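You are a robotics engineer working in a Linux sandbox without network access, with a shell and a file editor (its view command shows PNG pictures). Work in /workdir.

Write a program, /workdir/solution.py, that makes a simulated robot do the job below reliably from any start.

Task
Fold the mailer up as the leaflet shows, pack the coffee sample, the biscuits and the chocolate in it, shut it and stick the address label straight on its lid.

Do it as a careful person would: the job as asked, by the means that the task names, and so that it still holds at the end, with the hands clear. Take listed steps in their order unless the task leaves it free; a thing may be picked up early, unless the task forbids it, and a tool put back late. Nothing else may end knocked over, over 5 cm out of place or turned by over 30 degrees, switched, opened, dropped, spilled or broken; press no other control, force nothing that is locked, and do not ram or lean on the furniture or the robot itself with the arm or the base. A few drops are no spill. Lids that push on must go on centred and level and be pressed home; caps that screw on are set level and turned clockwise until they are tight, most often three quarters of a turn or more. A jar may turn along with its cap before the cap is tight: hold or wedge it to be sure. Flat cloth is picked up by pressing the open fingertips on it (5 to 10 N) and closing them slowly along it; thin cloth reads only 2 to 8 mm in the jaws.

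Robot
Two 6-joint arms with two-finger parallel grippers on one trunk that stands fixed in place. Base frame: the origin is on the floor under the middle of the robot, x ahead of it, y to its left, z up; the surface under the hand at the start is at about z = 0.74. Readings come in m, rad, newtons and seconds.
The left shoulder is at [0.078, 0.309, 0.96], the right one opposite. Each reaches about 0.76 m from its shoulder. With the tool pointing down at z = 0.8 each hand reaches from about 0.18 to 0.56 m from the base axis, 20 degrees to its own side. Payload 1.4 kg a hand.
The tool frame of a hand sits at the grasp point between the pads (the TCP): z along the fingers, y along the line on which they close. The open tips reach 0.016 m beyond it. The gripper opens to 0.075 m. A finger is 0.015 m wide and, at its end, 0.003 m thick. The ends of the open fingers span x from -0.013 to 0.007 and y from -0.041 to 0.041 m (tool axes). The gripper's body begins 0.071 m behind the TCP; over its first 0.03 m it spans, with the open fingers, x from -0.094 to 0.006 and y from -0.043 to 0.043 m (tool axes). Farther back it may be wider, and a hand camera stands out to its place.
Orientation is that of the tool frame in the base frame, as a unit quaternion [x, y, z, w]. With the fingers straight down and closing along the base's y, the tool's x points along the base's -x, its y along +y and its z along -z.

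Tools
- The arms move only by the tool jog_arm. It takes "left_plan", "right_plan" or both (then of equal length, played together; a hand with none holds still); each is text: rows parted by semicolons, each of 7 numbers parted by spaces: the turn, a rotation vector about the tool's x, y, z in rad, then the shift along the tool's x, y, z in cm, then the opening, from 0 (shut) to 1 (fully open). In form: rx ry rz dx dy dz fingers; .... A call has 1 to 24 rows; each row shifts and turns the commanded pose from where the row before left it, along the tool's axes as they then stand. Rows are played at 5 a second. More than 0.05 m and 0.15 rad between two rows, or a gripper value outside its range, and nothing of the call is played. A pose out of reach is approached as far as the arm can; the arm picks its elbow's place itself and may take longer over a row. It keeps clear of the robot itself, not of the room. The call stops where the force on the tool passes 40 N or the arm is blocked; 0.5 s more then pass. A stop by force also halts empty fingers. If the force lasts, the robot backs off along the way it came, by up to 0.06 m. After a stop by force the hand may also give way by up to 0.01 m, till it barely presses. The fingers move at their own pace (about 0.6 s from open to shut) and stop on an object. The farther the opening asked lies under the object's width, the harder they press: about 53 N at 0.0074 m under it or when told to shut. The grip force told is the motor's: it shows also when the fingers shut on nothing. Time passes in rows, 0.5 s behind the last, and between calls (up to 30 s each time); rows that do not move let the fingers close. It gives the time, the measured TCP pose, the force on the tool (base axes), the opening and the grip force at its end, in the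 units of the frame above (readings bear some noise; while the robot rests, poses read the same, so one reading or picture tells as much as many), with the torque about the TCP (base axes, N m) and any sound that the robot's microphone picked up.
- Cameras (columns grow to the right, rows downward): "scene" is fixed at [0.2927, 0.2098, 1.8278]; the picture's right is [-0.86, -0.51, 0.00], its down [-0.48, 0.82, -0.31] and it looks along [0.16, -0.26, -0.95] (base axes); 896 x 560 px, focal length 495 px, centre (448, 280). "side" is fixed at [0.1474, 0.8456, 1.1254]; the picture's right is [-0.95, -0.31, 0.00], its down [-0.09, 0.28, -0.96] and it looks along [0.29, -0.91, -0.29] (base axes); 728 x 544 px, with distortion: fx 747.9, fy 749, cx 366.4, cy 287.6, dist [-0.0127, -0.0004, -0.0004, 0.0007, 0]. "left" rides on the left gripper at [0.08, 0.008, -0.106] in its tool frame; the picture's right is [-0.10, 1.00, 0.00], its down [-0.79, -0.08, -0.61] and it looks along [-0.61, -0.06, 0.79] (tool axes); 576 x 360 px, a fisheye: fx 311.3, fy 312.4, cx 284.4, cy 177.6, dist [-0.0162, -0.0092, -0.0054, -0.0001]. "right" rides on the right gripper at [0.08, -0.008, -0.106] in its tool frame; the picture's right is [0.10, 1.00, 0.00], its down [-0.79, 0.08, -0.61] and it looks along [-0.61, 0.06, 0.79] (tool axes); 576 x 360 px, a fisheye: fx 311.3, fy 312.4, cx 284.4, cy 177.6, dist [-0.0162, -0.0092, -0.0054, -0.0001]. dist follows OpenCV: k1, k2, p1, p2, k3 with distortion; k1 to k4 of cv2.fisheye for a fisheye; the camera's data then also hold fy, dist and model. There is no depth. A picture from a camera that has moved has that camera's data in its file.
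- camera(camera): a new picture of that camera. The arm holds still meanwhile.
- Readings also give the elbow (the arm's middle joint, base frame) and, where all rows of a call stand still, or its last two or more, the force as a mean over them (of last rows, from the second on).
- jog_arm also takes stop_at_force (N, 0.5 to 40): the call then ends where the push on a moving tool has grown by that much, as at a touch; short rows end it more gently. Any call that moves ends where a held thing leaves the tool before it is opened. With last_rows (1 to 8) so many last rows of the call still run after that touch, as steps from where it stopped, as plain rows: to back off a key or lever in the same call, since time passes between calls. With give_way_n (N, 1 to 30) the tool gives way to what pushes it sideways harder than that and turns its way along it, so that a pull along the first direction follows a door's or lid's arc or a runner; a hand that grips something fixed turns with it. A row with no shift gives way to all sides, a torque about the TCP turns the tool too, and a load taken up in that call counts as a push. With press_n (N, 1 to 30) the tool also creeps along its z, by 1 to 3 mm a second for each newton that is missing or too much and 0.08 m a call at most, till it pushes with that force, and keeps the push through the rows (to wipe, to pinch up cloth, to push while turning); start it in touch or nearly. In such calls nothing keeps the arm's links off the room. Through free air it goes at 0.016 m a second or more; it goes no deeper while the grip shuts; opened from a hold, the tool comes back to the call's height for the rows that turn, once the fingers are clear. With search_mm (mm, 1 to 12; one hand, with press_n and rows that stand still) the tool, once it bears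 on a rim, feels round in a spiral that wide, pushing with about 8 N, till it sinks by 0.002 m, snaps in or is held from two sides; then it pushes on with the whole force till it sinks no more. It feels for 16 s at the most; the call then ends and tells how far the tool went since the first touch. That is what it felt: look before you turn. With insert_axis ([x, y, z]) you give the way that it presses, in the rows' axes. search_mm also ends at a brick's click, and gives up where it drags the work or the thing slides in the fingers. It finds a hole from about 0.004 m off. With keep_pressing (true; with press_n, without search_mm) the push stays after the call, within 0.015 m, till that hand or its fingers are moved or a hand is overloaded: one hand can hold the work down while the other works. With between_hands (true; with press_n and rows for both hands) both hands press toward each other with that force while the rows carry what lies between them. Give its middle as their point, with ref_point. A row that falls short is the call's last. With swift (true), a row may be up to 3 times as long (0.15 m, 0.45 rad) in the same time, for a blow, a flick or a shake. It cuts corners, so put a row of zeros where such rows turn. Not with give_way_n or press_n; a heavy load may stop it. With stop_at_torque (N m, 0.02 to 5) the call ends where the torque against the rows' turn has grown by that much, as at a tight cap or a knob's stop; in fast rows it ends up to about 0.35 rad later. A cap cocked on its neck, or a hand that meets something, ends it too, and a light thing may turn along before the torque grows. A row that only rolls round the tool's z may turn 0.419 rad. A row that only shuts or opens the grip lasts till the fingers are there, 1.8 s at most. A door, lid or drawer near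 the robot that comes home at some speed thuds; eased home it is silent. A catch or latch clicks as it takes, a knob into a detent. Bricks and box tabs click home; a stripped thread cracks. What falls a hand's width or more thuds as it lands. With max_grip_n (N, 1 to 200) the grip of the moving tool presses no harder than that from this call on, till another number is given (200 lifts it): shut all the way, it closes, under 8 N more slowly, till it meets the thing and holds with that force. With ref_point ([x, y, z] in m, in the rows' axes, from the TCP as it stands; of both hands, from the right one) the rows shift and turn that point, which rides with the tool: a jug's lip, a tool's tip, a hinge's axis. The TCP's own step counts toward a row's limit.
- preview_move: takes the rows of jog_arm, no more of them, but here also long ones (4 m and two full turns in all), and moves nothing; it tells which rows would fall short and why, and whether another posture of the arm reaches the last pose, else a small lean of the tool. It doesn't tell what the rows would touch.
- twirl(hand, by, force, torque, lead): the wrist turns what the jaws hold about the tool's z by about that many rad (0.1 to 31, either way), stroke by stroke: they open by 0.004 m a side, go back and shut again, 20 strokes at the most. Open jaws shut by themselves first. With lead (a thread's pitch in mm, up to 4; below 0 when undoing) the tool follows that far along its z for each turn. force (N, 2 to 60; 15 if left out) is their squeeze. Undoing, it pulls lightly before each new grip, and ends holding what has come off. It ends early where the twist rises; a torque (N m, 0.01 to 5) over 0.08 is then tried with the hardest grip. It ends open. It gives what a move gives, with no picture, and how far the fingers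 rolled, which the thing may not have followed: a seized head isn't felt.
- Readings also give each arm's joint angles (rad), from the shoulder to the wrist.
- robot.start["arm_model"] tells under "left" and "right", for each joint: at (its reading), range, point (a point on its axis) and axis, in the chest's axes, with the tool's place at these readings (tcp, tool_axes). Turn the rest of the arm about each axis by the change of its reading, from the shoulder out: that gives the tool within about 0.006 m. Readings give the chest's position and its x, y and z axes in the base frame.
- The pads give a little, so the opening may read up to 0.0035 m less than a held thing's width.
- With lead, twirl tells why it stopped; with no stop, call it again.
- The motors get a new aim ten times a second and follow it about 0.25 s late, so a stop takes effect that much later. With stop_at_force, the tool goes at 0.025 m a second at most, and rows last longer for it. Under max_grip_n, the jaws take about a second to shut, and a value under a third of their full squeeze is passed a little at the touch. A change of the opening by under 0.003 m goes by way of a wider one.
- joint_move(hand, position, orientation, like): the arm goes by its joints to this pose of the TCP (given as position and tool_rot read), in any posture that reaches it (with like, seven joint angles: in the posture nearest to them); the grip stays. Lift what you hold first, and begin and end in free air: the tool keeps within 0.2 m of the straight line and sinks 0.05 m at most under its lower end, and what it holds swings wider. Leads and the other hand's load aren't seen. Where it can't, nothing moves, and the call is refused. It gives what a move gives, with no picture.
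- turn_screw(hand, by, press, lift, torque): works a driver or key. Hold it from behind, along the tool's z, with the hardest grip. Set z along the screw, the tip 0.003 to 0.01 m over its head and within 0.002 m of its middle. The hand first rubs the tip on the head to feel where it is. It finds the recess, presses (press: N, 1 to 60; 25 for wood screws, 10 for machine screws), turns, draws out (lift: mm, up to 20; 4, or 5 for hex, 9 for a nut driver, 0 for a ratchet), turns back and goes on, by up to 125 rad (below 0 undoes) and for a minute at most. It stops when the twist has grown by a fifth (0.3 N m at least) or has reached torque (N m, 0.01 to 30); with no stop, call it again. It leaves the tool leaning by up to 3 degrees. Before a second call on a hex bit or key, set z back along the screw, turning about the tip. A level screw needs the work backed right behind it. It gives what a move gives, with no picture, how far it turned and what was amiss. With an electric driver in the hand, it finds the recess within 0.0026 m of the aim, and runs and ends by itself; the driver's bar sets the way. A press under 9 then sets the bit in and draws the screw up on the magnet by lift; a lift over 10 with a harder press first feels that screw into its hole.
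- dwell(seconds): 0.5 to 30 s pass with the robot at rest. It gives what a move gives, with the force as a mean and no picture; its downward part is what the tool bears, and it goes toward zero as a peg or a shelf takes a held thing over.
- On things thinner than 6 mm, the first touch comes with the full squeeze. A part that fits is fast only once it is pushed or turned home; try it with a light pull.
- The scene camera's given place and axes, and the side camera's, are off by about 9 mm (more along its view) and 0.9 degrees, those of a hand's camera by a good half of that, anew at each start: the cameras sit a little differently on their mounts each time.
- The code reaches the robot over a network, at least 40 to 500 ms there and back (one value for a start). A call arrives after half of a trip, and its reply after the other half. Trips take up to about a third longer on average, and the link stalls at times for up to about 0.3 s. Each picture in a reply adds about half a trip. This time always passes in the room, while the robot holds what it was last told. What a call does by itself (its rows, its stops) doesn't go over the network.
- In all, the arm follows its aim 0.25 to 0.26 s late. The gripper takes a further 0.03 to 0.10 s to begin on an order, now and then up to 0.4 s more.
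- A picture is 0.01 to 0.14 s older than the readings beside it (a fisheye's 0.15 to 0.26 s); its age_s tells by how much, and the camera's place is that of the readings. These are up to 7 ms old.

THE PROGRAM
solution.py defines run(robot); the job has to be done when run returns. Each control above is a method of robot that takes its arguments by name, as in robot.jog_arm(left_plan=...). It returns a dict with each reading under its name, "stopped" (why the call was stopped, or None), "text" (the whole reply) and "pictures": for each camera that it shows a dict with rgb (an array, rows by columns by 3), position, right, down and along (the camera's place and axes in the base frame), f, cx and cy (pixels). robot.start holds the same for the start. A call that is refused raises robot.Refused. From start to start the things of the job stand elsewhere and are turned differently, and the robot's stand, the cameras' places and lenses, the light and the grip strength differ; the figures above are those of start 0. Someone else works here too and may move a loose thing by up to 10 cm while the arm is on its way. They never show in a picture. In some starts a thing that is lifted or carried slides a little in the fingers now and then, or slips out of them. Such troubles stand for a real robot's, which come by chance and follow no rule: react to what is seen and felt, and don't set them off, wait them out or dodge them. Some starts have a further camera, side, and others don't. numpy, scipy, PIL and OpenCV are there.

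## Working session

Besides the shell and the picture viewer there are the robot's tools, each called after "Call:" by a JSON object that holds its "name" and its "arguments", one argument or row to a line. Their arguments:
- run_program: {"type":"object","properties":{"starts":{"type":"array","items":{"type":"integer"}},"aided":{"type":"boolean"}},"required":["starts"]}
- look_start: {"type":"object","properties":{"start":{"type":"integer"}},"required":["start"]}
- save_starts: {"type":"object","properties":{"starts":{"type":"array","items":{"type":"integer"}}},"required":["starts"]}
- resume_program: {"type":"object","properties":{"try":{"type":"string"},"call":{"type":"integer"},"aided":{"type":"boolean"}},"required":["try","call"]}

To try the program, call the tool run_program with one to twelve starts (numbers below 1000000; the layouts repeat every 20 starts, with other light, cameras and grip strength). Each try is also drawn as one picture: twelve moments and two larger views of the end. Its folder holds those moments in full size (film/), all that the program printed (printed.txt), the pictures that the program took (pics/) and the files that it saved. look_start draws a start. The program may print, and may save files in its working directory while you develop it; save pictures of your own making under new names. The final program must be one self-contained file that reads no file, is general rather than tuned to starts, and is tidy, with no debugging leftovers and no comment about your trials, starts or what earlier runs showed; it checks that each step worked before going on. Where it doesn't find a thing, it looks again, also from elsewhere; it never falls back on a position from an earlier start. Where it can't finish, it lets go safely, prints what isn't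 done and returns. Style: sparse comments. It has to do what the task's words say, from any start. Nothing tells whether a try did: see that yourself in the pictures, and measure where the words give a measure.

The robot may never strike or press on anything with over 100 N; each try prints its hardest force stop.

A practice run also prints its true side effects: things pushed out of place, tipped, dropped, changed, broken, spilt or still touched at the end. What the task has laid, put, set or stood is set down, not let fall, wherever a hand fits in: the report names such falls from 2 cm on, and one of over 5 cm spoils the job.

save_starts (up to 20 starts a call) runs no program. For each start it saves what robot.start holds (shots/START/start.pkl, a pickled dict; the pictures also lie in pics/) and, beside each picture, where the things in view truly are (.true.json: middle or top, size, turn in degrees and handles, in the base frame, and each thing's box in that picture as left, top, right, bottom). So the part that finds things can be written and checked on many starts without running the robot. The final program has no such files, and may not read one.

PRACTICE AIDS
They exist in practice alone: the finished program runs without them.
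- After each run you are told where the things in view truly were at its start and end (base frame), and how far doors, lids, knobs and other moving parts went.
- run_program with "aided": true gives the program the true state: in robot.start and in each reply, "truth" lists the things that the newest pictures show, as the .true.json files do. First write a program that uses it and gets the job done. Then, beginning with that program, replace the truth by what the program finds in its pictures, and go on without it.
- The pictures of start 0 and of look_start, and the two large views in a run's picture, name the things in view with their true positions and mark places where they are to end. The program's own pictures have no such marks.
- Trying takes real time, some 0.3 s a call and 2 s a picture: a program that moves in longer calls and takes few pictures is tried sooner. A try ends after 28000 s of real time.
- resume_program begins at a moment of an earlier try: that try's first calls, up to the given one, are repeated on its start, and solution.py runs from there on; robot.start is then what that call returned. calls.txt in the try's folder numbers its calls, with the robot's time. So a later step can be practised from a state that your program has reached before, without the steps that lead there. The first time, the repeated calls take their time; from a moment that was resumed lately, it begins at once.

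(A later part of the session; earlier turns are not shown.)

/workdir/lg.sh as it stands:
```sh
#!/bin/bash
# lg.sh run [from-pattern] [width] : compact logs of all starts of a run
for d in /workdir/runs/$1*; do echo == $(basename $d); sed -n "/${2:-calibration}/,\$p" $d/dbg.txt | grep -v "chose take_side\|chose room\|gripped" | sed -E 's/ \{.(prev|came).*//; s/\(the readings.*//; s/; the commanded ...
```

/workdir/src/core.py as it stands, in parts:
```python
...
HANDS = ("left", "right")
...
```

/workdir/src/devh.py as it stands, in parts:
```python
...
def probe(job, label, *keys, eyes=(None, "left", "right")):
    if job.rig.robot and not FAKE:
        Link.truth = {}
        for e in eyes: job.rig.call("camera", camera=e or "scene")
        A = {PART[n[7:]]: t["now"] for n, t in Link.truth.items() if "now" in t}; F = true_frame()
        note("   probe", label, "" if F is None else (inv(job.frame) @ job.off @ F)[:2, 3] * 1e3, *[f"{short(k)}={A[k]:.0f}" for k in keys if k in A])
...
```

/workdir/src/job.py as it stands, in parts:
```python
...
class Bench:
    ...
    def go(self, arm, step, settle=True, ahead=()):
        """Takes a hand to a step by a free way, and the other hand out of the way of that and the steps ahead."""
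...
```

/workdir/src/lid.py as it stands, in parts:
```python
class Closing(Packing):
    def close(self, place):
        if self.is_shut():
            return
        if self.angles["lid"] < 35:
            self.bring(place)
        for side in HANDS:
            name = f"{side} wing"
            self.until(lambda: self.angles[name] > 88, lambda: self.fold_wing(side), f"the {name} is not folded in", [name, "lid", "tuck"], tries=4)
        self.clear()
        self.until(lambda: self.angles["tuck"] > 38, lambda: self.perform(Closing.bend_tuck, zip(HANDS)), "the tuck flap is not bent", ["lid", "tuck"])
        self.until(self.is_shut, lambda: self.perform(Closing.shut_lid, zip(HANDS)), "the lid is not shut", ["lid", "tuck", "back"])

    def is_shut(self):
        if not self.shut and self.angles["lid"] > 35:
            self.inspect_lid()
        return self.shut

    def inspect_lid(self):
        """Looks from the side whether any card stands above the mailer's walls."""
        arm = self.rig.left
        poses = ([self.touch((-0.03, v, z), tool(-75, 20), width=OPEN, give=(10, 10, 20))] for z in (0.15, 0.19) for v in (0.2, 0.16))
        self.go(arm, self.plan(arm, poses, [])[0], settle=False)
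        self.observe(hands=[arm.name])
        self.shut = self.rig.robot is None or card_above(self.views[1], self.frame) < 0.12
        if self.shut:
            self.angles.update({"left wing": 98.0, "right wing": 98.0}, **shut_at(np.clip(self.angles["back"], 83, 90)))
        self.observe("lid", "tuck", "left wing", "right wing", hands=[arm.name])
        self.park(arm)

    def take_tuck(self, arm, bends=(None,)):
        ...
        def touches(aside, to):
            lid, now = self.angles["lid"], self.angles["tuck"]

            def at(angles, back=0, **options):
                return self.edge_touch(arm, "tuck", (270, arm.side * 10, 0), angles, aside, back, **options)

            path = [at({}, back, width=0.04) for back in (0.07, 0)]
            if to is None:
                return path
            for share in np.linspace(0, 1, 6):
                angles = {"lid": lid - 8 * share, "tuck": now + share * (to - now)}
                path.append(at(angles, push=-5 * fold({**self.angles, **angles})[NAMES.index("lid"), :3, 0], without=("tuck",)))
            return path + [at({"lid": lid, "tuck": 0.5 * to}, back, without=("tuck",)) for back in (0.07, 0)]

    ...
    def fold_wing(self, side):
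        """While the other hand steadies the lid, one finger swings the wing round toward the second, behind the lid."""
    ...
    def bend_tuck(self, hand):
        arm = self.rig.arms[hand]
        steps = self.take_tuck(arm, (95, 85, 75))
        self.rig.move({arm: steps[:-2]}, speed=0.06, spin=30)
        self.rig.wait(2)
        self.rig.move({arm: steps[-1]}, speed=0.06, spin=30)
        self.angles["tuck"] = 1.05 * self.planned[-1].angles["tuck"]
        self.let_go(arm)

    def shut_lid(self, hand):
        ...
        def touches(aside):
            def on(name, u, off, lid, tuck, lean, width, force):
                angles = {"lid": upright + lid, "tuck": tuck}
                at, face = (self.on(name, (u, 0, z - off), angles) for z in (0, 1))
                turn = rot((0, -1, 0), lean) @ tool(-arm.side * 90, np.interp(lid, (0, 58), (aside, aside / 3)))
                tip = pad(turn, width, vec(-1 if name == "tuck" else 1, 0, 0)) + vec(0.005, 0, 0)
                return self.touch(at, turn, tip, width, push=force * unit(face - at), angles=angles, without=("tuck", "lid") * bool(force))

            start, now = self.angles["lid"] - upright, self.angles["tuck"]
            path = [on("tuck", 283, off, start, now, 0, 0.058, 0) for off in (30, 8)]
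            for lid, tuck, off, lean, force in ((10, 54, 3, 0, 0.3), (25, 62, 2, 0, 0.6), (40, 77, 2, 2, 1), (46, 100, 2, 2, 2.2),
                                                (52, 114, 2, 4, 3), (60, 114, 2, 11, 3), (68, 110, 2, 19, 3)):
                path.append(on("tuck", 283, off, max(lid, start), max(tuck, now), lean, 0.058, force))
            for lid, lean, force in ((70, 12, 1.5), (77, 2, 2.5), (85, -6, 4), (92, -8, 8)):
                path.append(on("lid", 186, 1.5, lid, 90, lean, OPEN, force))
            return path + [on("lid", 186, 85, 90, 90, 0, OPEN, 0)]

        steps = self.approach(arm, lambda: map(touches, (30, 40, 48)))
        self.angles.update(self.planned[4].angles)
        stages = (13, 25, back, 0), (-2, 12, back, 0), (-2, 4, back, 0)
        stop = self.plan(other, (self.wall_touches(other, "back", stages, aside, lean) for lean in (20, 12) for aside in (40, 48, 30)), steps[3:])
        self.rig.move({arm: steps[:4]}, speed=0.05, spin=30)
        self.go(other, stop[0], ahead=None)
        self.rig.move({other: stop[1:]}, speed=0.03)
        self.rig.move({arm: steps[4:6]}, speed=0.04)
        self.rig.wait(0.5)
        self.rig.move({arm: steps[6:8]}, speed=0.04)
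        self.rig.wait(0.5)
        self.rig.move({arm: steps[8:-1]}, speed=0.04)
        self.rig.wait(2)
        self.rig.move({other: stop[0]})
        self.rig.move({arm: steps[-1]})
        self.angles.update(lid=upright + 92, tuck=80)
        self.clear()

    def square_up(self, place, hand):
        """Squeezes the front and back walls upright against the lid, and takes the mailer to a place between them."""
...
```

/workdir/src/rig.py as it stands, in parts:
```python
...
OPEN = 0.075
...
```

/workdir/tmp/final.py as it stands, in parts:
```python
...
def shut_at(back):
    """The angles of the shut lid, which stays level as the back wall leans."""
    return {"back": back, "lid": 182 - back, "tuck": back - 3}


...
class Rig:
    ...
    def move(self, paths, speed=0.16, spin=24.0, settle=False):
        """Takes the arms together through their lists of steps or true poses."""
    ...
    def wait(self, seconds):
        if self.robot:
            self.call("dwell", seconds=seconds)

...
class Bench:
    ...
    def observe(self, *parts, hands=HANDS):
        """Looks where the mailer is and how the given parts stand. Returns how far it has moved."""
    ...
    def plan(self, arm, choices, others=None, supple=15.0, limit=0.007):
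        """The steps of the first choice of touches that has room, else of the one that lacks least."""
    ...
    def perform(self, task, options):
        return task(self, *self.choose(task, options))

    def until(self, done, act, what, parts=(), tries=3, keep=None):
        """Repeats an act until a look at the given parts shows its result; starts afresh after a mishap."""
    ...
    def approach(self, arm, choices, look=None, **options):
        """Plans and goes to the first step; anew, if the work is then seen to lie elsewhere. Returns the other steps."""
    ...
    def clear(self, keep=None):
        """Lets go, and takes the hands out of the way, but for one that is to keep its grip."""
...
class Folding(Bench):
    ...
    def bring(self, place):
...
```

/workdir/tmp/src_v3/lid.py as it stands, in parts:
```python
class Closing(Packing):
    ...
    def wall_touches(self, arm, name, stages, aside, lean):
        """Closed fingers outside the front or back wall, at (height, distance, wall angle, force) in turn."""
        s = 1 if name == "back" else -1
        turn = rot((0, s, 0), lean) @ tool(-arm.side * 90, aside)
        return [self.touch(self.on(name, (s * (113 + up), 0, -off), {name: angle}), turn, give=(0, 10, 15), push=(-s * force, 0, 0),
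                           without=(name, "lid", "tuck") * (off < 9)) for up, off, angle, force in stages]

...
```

View /workdir/tmp/m.png

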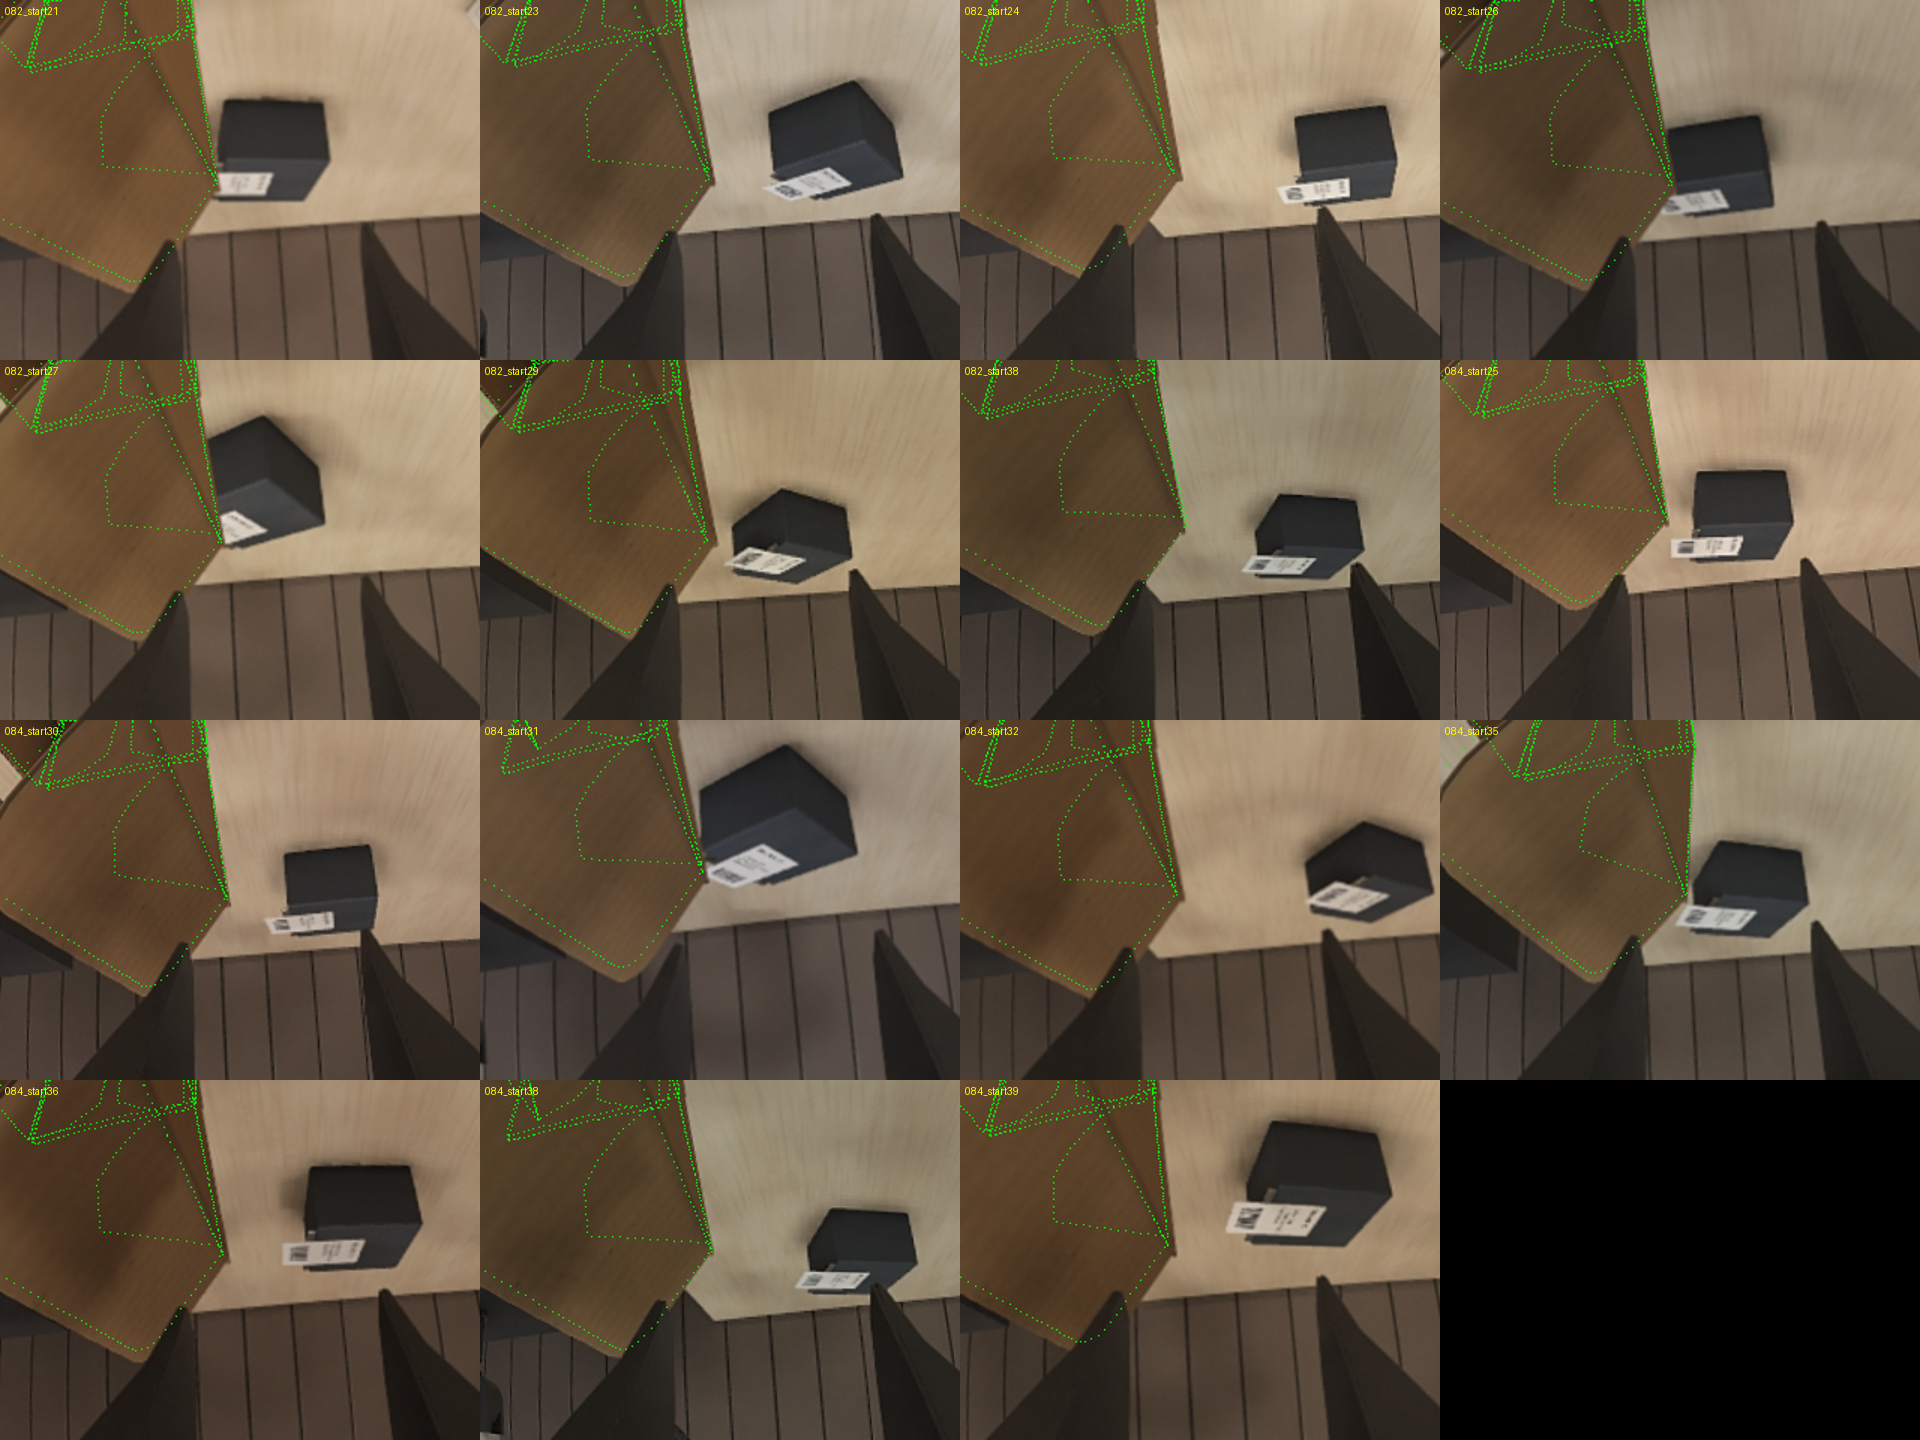

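```bash
cd /workdir; python3 - <<'E'
import sys; sys.path.insert(0,'/workdir/tmp'); from ed import sub, cut
cut('lid','    def close(self, place):','    def is_shut(self):','''    def close(self, place):
        if self.angles["lid"] < 35:
            self.bring(place)
            for side in HANDS:
                name = f"{side} wing"
                self.until(lambda: self.angles[name] > 88, lambda: self.fold_wing(side), f"the {name} is not folded in", [name, "lid", "tuck"], tries=4)
            self.clear()
            self.until(lambda: self.angles["tuck"] > 38, lambda: self.perform(Closing.bend_tuck, zip(HANDS)), "the tuck flap is not bent", ["lid", "tuck"])
        self.until(self.is_shut, lambda: self.perform(Closing.shut_lid, zip(HANDS)), "the lid is not shut", ["lid", "tuck", "back"])

''')
sub('lid','''        if self.shut:
            self.angles.update({"left wing": 98.0, "right wing": 98.0}, **shut_at(np.clip(self.angles["back"], 83, 90)))
        self.observe("lid", "tuck", "left wing", "right wing", hands=[arm.name])
''','''        if self.shut:
            self.angles.update(shut_at(np.clip(self.angles["back"], 83, 90)))
        self.observe("lid", "tuck", hands=[arm.name])
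''','"lid": lid - 8 * share','"lid": lid - (to - 87) * share','(95, 85, 75))','(103, 96, 90))')
cut('lid','''            start, now = self.angles["lid"] - upright''','''        self.rig.wait(2)
        self.rig.move({other: stop[0]})''','''            start, now = self.angles["lid"] - upright, self.angles["tuck"]
            path = [on("tuck", 287, off, start, now, 0, 0.058, 0) for off in (30, 10)]
            # The lid gives way as the flap bends, but must leave the flap's edge above the front wall.
            for onward, most, tuck, off, lean, force in ((17, 68, now + 6, 4, 0, 0.3), (32, 68, now + 14, 3, 0, 0.7), (47, 62, 79, 2, 2, 1.4),
                                                         (53, 54, 100, 2, 2, 2.4), (59, 53, 114, 2, 4, 3)):
                path.append(on("tuck", 287, off, min(start + onward, most), tuck, lean, 0.058, force))
            path += [on("tuck", 286, 2, 61, 114, 12, 0.058, 3), on("tuck", 284, 2, 69, 110, 19, 0.058, 3)]
            for lid, lean, width, force in ((74, 14, 0.058, 3), (77, 9, 0.063, 3), (81, 3, 0.069, 3), (86, -5, OPEN, 4), (92, -8, OPEN, 8)):
                path.append(on("lid", 124 + 850 * width, 1.5, lid, 90, lean, width, force))
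            return path + [on("lid", 186, 85, 90, 90, 0, OPEN, 0)]

        steps = self.approach(arm, lambda: map(touches, (30, 40, 48)))
        self.angles.update(self.planned[4].angles)
        stages = (13, 25, back, 0), (-2, 12, back, 0), (-2, 4, back, 0)
        stop = self.plan(other, (self.wall_touches(other, "back", stages, aside, lean) for lean in (20, 12) for aside in (40, 48, 30)), steps[3:])
        self.rig.move({arm: steps[:4]}, speed=0.05, spin=30)
        self.go(other, stop[0], ahead=None)
        self.rig.move({other: stop[1:]}, speed=0.03)
        probe(self, "held", "lid", "tuck", eyes=(None,))
        self.rig.move({arm: steps[4:6]}, speed=0.04)
        self.rig.wait(1)
        probe(self, "bent", "lid", "tuck", "front", eyes=(None,))
        self.rig.move({arm: steps[6:8]}, speed=0.04)
        self.rig.wait(1)
        probe(self, "in", "lid", "tuck", eyes=(None,))
        self.rig.move({arm: steps[8:-1]}, speed=0.03, spin=15)
        probe(self, "home", "lid", "tuck", eyes=(None,))
''')
E
sed -n '/def shut_lid/,/def square_up/p' src/lid.py; cat src/pack.py
```

```text
    def shut_lid(self, hand):
        """One finger draws the lid down by its tuck flap and steers that in; the other then presses it home."""
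        arm, back = self.rig.arms[hand], self.angles["back"]
        other, upright = self.rig.other(arm), 90 - back

        def touches(aside):
            def on(name, u, off, lid, tuck, lean, width, force):
                angles = {"lid": upright + lid, "tuck": tuck}
                at, face = (self.on(name, (u, 0, z - off), angles) for z in (0, 1))
                turn = rot((0, -1, 0), lean) @ tool(-arm.side * 90, np.interp(lid, (0, 58), (aside, aside / 3)))
                tip = pad(turn, width, vec(-1 if name == "tuck" else 1, 0, 0)) + vec(0.005, 0, 0)
                return self.touch(at, turn, tip, width, push=force * unit(face - at), angles=angles, without=("tuck", "lid") * bool(force))

            start, now = self.angles["lid"] - upright, self.angles["tuck"]
            path = [on("tuck", 287, off, start, now, 0, 0.058, 0) for off in (30, 10)]
            # The lid gives way as the flap bends, but must leave the flap's edge above the front wall.
            for onward, most, tuck, off, lean, force in ((17, 68, now + 6, 4, 0, 0.3), (32, 68, now + 14, 3, 0, 0.7), (47, 62, 79, 2, 2, 1.4),
                                                         (53, 54, 100, 2, 2, 2.4), (59, 53, 114, 2, 4, 3)):
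                path.append(on("tuck", 287, off, min(start + onward, most), tuck, lean, 0.058, force))
            path += [on("tuck", 286, 2, 61, 114, 12, 0.058, 3), on("tuck", 284, 2, 69, 110, 19, 0.058, 3)]
            for lid, lean, width, force in ((74, 14, 0.058, 3), (77, 9, 0.063, 3), (81, 3, 0.069, 3), (86, -5, OPEN, 4), (92, -8, OPEN, 8)):
                path.append(on("lid", 124 + 850 * width, 1.5, lid, 90, lean, width, force))
            return path + [on("lid", 186, 85, 90, 90, 0, OPEN, 0)]

        steps = self.approach(arm, lambda: map(touches, (30, 40, 48)))
        self.angles.update(self.planned[4].angles)
        stages = (13, 25, back, 0), (-2, 12, back, 0), (-2, 4, back, 0)
        stop = self.plan(other, (self.wall_touches(other, "back", stages, aside, lean) for lean in (20, 12) for aside in (40, 48, 30)), steps[3:])
        self.rig.move({arm: steps[:4]}, speed=0.05, spin=30)
        self.go(other, stop[0], ahead=None)
        self.rig.move({other: stop[1:]}, speed=0.03)
        probe(self, "held", "lid", "tuck", eyes=(None,))
        self.rig.move({arm: steps[4:6]}, speed=0.04)
        self.rig.wait(1)
        probe(self, "bent", "lid", "tuck", "front", eyes=(None,))
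        self.rig.move({arm: steps[6:8]}, speed=0.04)
        self.rig.wait(1)
        probe(self, "in", "lid", "tuck", eyes=(None,))
        self.rig.move({arm: steps[8:-1]}, speed=0.03, spin=15)
        probe(self, "home", "lid", "tuck", eyes=(None,))
        self.rig.wait(2)
        self.rig.move({other: stop[0]})
        self.rig.move({arm: steps[-1]})
        self.angles.update(lid=upright + 92, tuck=80)
        self.clear()

    def square_up(self, place, hand):


class Packing(Folding):
    def pack(self, place):
        self.bring(place)
        while len(self.stowed) < len(PACKS):
            for name in PACKS:
                if name not in self.stowed:
                    self.seek_pack(name)
            left = [name for name in PACKS if name not in self.stowed]
            near = sorted(left, key=lambda name: self.pack_range(name, "left"))
            name, hand, drawn = self.choose(Packing.stow, [(n, "left", False) for n in left] + [(near[0], "left", True)] + [(n, "right", False) for n in left])
            self.until(lambda: name in self.stowed, lambda: self.stow_again(name), f"the {name} is not packed", tries=5)

    def return_board(self):
        def drag():
            self.drag_board(self.rig.arms[HANDS[int(self.board[1, 3] < 0)]], -self.board_shift)

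        with contextlib.suppress(Failed):
            self.until(lambda: np.linalg.norm(self.board_shift) < 0.02, drag, "the board is not back")

    def pack_range(self, name, hand):
        return np.linalg.norm((self.packs[name][:3, 3] - self.rig.arms[hand].chain.point[0])[:2])

    def seek_pack(self, name):
        if self.rig.robot:
            self.seek(lambda view: self.see_pack(view, name), f"the {name}", self.packs.pop(name, None))

    def seek(self, see, what, last):
        """Looks for a thing from above, and then with the hands' cameras from several places."""
        if see(self.rig.look()):
            return
        self.clear()
        if see(self.rig.look()):
            return
        for arm in sorted(self.rig.arms.values(), key=lambda a: 0 if last is None else -a.side * last[1, 3]):
            for x, y, toward, lean in ((0.27, 0.4, 10, 0), (0.38, 0.3, 0, 25), (0.32, 0.1, -30, 10), (0.3, 0.5, 30, 10)):
                self.go(arm, Step(pose((x, arm.side * y, 0.99), tool(arm.side * toward, lean)), width=OPEN), settle=False)
                if see(self.rig.look(arm)) or see(self.rig.look()):
                    return
            self.park(arm)
        raise Failed(f"{what} is not to be seen")

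    def stow_again(self, name):
        self.seek_pack(name)
        if self.lies_well(name):
            self.stowed.append(name)
        else:
            self.perform(Packing.stow, [(name, hand, drawn) for drawn in (False, True) for hand in HANDS])

    def lies_well(self, name):
        """Whether a pack lies in the mailer, clear of where the lid's flaps will come."""
        return (np.abs(apply(inv(self.frame) @ self.packs[name], corners(PACKS[name]))[:, :2]) < (0.051, 0.069)).all()

    def approach_pack(self, arm, name, choices, **options):
        def look():
            before = self.packs[name]
            if self.rig.robot and not any(self.see_pack(self.rig.look(eye), name, centre=before[:2, 3], span=(0.13, 0.13)) for eye in (arm, None)):
                raise Failed(f"the {name} is not to be seen")
            return min(distance(before @ pose(0 * UP, rz(a)), self.packs[name]) for a in (0, 180))

        return self.approach(arm, choices, look, **options)

    def drag_board(self, arm, shift):
        """Slides the board with both fingertips pressed on it, and notes how far it has been taken from its place."""
        def find():
            if self.rig.robot:
                self.park(arm)
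                self.see_board(self.rig.look())
            return self.board

        def touches(along, lean):
            at, drag = apply(before, (along, 0, BOARD[2] / 2)), 3 * unit(shift)
            turn = tool(heading(at - arm.chain.point[0]), lean)
            path = (0, 0.035, 0, 0), (0, 0.004, 0, 0), (0, 0, 3, 0), (0, 0, 9, 0), (0, 0, 9, 1), (1, 0, 9, 1), (1, 0, 3, 0), (1, 0.035, 0, 0)
            return [self.touch_at(np.eye(4), at + s * shift + z * UP, turn, tip=(0.0065, 0, 0.016), width=0.06, without=("board", *PACKS)[:1 + 3 * s],
                                  push=self.frame[:3, :3].T @ (pull * drag - force * UP)) for s, z, force, pull in path]

        before = find()
        steps = self.plan(arm, (touches(along, lean) for along in (0, -0.04, 0.04, -0.08, 0.08) for lean in (15, 30, 42)), supple=1)
        self.go(arm, steps[0], ahead=steps)
        self.rig.move({arm: steps[1:]}, speed=0.04)
        self.put_board(pose(shift) @ before)
        shift = find()[:3, 3] - before[:3, 3]
        self.board_shift = self.board_shift + shift
        self.packs.update({name: pose(shift) @ T for name, T in self.packs.items() if name not in self.stowed})
        note("   board dragged", shift * 1e3) if self.rig.robot else None

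    def draw_pack(self, arm, name):
        """Draws a pack that lies too far off nearer, with both fingertips hooked behind it or else pressed on it."""
        for _ in range(2):
            excess = self.pack_range(name, arm.name) - 0.6
            if excess > 0.015 and self.packs[name][2, 3] > TABLE + BOARD[2] / 2 + PACKS[name][2] / 2:
                self.drag_board(arm, excess * unit((arm.chain.point[0] - self.packs[name][:3, 3]) * (1, 1, 0)))
                self.seek_pack(name)
        size, way = PACKS[name], max(self.pack_range(name, arm.name) - 0.46, 0.02)

        def frame():
            T = self.packs[name]
            return T @ pose(size[2] / 2 * UP, rz(90 * np.sign(T[:3, 1] @ (T[:3, 3] - arm.chain.point[0]))))

        def touches(lean, depth):
            x, press = (size[1] / 2 + depth * np.tan(np.radians(lean)), 0) if depth else (0.012 - size[1] / 2, 5)
            path = [(-size[1] / 2, 0.035, 0), (x + 0.6 * depth, 0.02, 0), (x + 0.6 * depth, -depth, 0),
                    (x, -depth, press), (x - way, -depth, press), (x - way + 0.008, 0.02, 0)]
            return [self.touch_at(frame(), (x, 0, z), tool(0, lean), tip=(0.0065, 0, 0.016), width=0.05, push=-force * UP, without=(name,))
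                    for x, z, force in path]

        ways = (25, 0.009), (35, 0.009), (45, 0.009), (53, 0.007), (55, 0.005), (45, 0), (53, 0)
        steps = self.approach_pack(arm, name, lambda: itertools.starmap(touches, ways))
        self.rig.move({arm: steps[:2]}, speed=0.05, settle=True)
        self.rig.move({arm: steps[2:]}, speed=0.06)
        self.packs[name] = pose(-way * frame()[:3, 0]) @ self.packs[name]

    def stow(self, name, hand, drawn):
        """Takes a pack across its width and lays it on the others in the middle of the mailer."""
        rig, arm, size = self.rig, self.rig.arms[hand], PACKS[name]
        if drawn:
            self.draw_pack(arm, name)

        def touches(frame, web, lean, heights, width, give):
            low = 0.0035 + 0.007 * np.sin(np.radians(lean)) - size[2] / 2
            return [self.touch_at(frame, (low + z) * UP, tool(web, lean), width=width, give=give, without=(name, "floor")) for z in heights]

        def bed():
            return self.frame @ pose((self.bed_height(name) + size[2] / 2 - self.frame[2, 3]) * UP, rz(90))

        def taking(lean):
            return (touches(self.packs[name], web, lean, (0.035, 0), min(size[1] + 0.022, OPEN), (6, 0, 0)) for web in (0, 180))

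        def laying(lean):
            return (touches(bed(), web, lean, (TABLE + 0.11 - bed()[2, 3], 0.008, 0), size[1] + 0.012, (4, 0, 4)) for web in (180, 0))

        def room(job, lean):
            job.plan(arm, taking(lean), supple=1, limit=0.003), job.plan(arm, laying(lean), supple=1, limit=0.005)

        lean, = self.choose(room, ((0,), (15,), (30,)))
        down, = self.approach_pack(arm, name, lambda: taking(lean), supple=1, limit=0.006)
        rig.move({arm: down}, speed=0.06, settle=True)
        rig.grip(arm, size[1] - 0.005, size[1] + 0.002)
        taken, source = arm.goal, self.packs.pop(name)
        ends = [(x * (size[0] / 2 - 0.01), y * (size[1] / 2 - 0.01), 0) for x in (-1, 0, 1) for y in (-1, 1)]
        with arm.carrying(np.c_[apply(inv(taken) @ source, ends), [0.012] * 6]):
            try:
                rig.move({arm: pose(0.035 * UP) @ taken}, speed=0.08)
                above, *_ = self.plan(arm, laying(lean), supple=1)
                self.go(arm, above.pose)
                self.observe(hands=[hand])
                above, near, down = self.plan(arm, laying(lean), supple=1)
                if rig.robot and arm.width < size[1] - 0.008:
                    raise Failed(f"the {name} slipped out")
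                self.go(arm, above.pose)
            except Failed:
                if rig.robot and arm.width > size[1] - 0.008:
                    self.go(arm, pose(0.035 * UP) @ taken)
                    rig.move({arm: taken}, speed=0.05, settle=True)
                    self.packs[name] = source
                raise
        rig.move({arm: [Step(near.pose), Step(down.pose, -2 * UP, speed=0.015)]}, speed=0.07, settle=True)
        st(arm, self.frame, "laid")
        rig.set_width(arm, down.width)
        rig.move({arm: above}, speed=0.1)
        self.packs[name] = bed()
        if rig.robot is None:
            self.stowed.append(name)
```

```bash
cd /workdir; for s in 28 22; do ./lg.sh 084_start$s "CHECKPOINT fold_side" 190 | head -75; done
```

```text
== 084_start28
[609] CHECKPOINT fold_side_right t=932 real=2116 pics=105
[610] chose fold_side 0 (0.381 -0.047 1) left lack 0.0
[619] see (0.381 -0.047 1) err [0. -0.] 0.2 482/568 Rinner=99/90
[637] see (0.381 -0.045 1) err [-0.5 -0.1] 0.1 590/647 back=85/84 Louter=2 Ltop=-3 Linner=0 Rinner=99/92
[667] see (0.382 -0.047 1) err [-1. 0.1] 0.3 330/457 back=84/84 Louter=47 Ltop=48 Linner=6/2 Rinner=99/92
[684] seat 0 l tip [16. 90. 17.3] miss [1. -1.2 4.5] w 11.5 f [-1. -1. 19.]
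[692] seat 0 l tip [11.3 91.2 15.8] miss [-3.6 0. 3.] w 10.5 f [-2. 2. 25.]
[700] seat 0 l tip [8.4 95.5 13.1] miss [-6.5 4.3 0.3] w 8.5 f [-5. 3. 27.]
[703] TEXT heard: click, click
[711] see (0.384 -0.047 1) err [0.5 -0.4] -0.2 275/322 Louter=89/90 Ltop=82/81 Linner=101/98 Rinner=99/92
[723] see (0.384 -0.047 1) err [0.1 -0.2] -0.3 690/771 back=85 front=89 lid=-1 Rinner=99/92
[723] CHECKPOINT fold_side_left t=1083 real=2414 pics=120
[724] chose pack 0 (0.345 -0.035 0) lack 1.6
[757] see (0.348 -0.036 1) err [1.6 0.1] -0.5 439/489 back=85/84
[760] chose stow 0 coffee sample left False lack 1.6
[761] chose stow 0 coffee sample left False lack 1.6
[783] MISHAP the coffee sample is not packed the left hand missed its grip
[789] see (0.348 -0.037 1) err [1. -0.2] -0.4 598/705 Rinner=99/92
[790] chose stow 0 coffee sample left False lack 1.6
[811] TEXT heard: crack
[811] MISHAP the coffee sample is not packed the left hand missed its grip
[817] see (0.348 -0.037 1) err [1.1 -0.2] -0.4 614/719 Rinner=99/92
[818] chose stow 0 coffee sample left False lack 1.6
[839] MISHAP the coffee sample is not packed the left hand missed its grip
[845] see (0.348 -0.037 1) err [1.1 -0.2] -0.4 605/711 Rinner=99/92
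[846] chose stow 0 coffee sample left False lack 1.6
[868] MISHAP the coffee sample is not packed the left hand missed its grip
[874] see (0.348 -0.037 1) err [1. -0.2] -0.4 588/693 Rinner=99/92
[875] chose stow 0 coffee sample left False lack 1.6
[901] MISHAP the coffee sample is not packed the left hand missed its grip
[907] see (0.348 -0.037 1) err [1.1 -0.2] -0.4 598/703 Rinner=99/92
[907] STAGE FAILED the coffee sample is not packed (the left hand missed its grip)
[910] see (0.347 -0.037 1) err [0.1 -0.2] -0.4 625/711 back=85 lid=-0 front=89 tuck=-2 Lwing=-1/0 Rwing=-0/0 Rinner=99/92
[910] chose pack 0 (0.347 -0.037 1) lack 1.9
[913] chose stow 0 coffee sample left False lack 1.9
[914] chose stow 0 coffee sample left False lack 1.9
[939] MISHAP the coffee sample is not packed the left hand missed its grip
[945] see (0.347 -0.037 1) err [0.1 -0.2] -0.4 636/720 Rinner=99/92
[946] chose stow 0 coffee sample left False lack 1.9
[967] MISHAP the coffee sample is not packed the left hand missed its grip
[973] see (0.347 -0.037 1) err [0.1 -0.2] -0.4 641/724 Rinner=99/92
[974] chose stow 0 coffee sample left False lack 1.9
[997] MISHAP the coffee sample is not packed the left hand missed its grip
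[1003] see (0.347 -0.037 1) err [0.1 -0.2] -0.4 637/723 Rinner=99/92
[1004] chose stow 0 coffee sample left False lack 1.9
[1024] MISHAP the coffee sample is not packed the left hand missed its grip
[1030] see (0.347 -0.037 1) err [0.1 -0.2] -0.4 627/711 Rinner=99/92
[1031] chose stow 0 coffee sample left False lack 1.9
[1046] MISHAP the coffee sample is not packed the left hand missed its grip
[1052] see (0.347 -0.037 1) err [0.1 -0.2] -0.4 639/721 Rinner=99/92
[1052] CRASH Failed('the coffee sample is not packed (the left hand missed its grip)') ['fill:2340', 'attempt:2330', 'pack:1855', 'until:1362']
[1052] END real=3108 pics=185
== 084_start22
[582] CHECKPOINT fold_side_left t=887 real=2179 pics=99
[583] STAGE FAILED the left hand has no room (left wing)
[586] see (0.377 -0.125 -1) err [-0.4 0.4] 0.2 1005/1087 back=85 lid=-2/-0 front=91 Router=0/0 Rtop=-0/0 Rinner=-1/0 tuck=-1/-0 Lwing=-0 Rfear=89/89 Rwing=-1/-0
[586] chose fold_side 0 (0.390 -0.035 0) right lack 0.0
[615] see (0.389 -0.034 0) err [-0.2 0.5] -0.4 686/716 back=85/84 Router=0 Rtop=-0 Rinner=0
[642] see (0.388 -0.033 -0) err [-1.1 -0.1] 0.4 467/574 back=85/84 Router=48 Rtop=42/44 Rinner=4/2
[657] seat 0 r tip [12.8 -86.4 16.7] miss [-2.2 4.8 4.] w 15.1 f [-3. -2. 26.]
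[665] seat 0 r tip [8.6 -88.7 12.5] miss [-6.4 2.5 -0.2] w 15.3 f [-2. 1. 27.]
[673] TEXT heard: click, click
[673] seat 2 r tip [5.9 -91.2 7.8] miss [-9.1 -0. -4.9] w 9.3 f [0. -1. 30.]
[681] see (0.389 -0.032 -0) err [-1.4 0.1] 0.4 282/335 Router=89/90 Rinner=99/92
[693] see (0.391 -0.034 -0) err [-0.3 -0.3] 0.5 807/931 back=85 front=90 lid=-2 Rinner=99/92
[693] CHECKPOINT fold_side_right t=1060 real=2591 pics=117
[694] chose pack 0 (0.345 -0.035 0) lack 1.4
[726] see (0.344 -0.036 -0) err [1. 0.1] 0.1 489/585 back=85/84
[729] chose stow 1 biscuits left False lack 1.6
[730] chose stow 0 biscuits left False lack 1.4
[772] see (0.291 -0.149 -37) err [-2.9 62.7] -66.9 21/289
[775] see (0.290 -0.154 -38) err [-4.1 57.7] -67.5 24/362 back=99/84 lid=40/3 WIDE
[775] see (0.294 -0.154 -38) err [-0.2 57.5] -67.6 18/343 back=104/84 lid=41/3 WIDE
[790] MISHAP the biscuits is not packed the mailer is not seen clearly
[796] see (0.248 -0.127 29) err [-45.3 84.1] -0.2 245/938 Rinner=99/92
[799] see (0.249 -0.135 32) err [-44.3 76.4] 2.6 157/469 lid=95/1 tuck=112/-0 Rinner=99/92 WIDE
[799] see (0.250 -0.135 32) err [-44.3 76.3] 2.8 160/469 lid=95/1 tuck=112/-0 Rinner=99/92 WIDE
[799] STAGE FAILED the mailer is not seen clearly
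[802] see (0.250 -0.135 32) err [-44.2 76.5] 2.3 176/503 back=87 lid=94/1 front=90/91 tuck=113/-0 Lwing=-1 Rwing=8/-0 Rinner=99/92
[805] see (0.272 -0.172 29) err [-21.4 39.7] -0.1 194/486 lid=96/1 tuck=113/-0 Rwing=10/-0 Rinner=99/92 WIDE
[805] see (0.249 -0.135 32) err [-44.4 76.3] 2.4 157/495 lid=92/1 tuck=112/-0 Rinner=99/92 WIDE
[805] CRASH Failed('the mailer is not seen clearly') ['fill:2340', 'attempt:2328', 'observe:1217']
[805] END real=3232 pics=145
```

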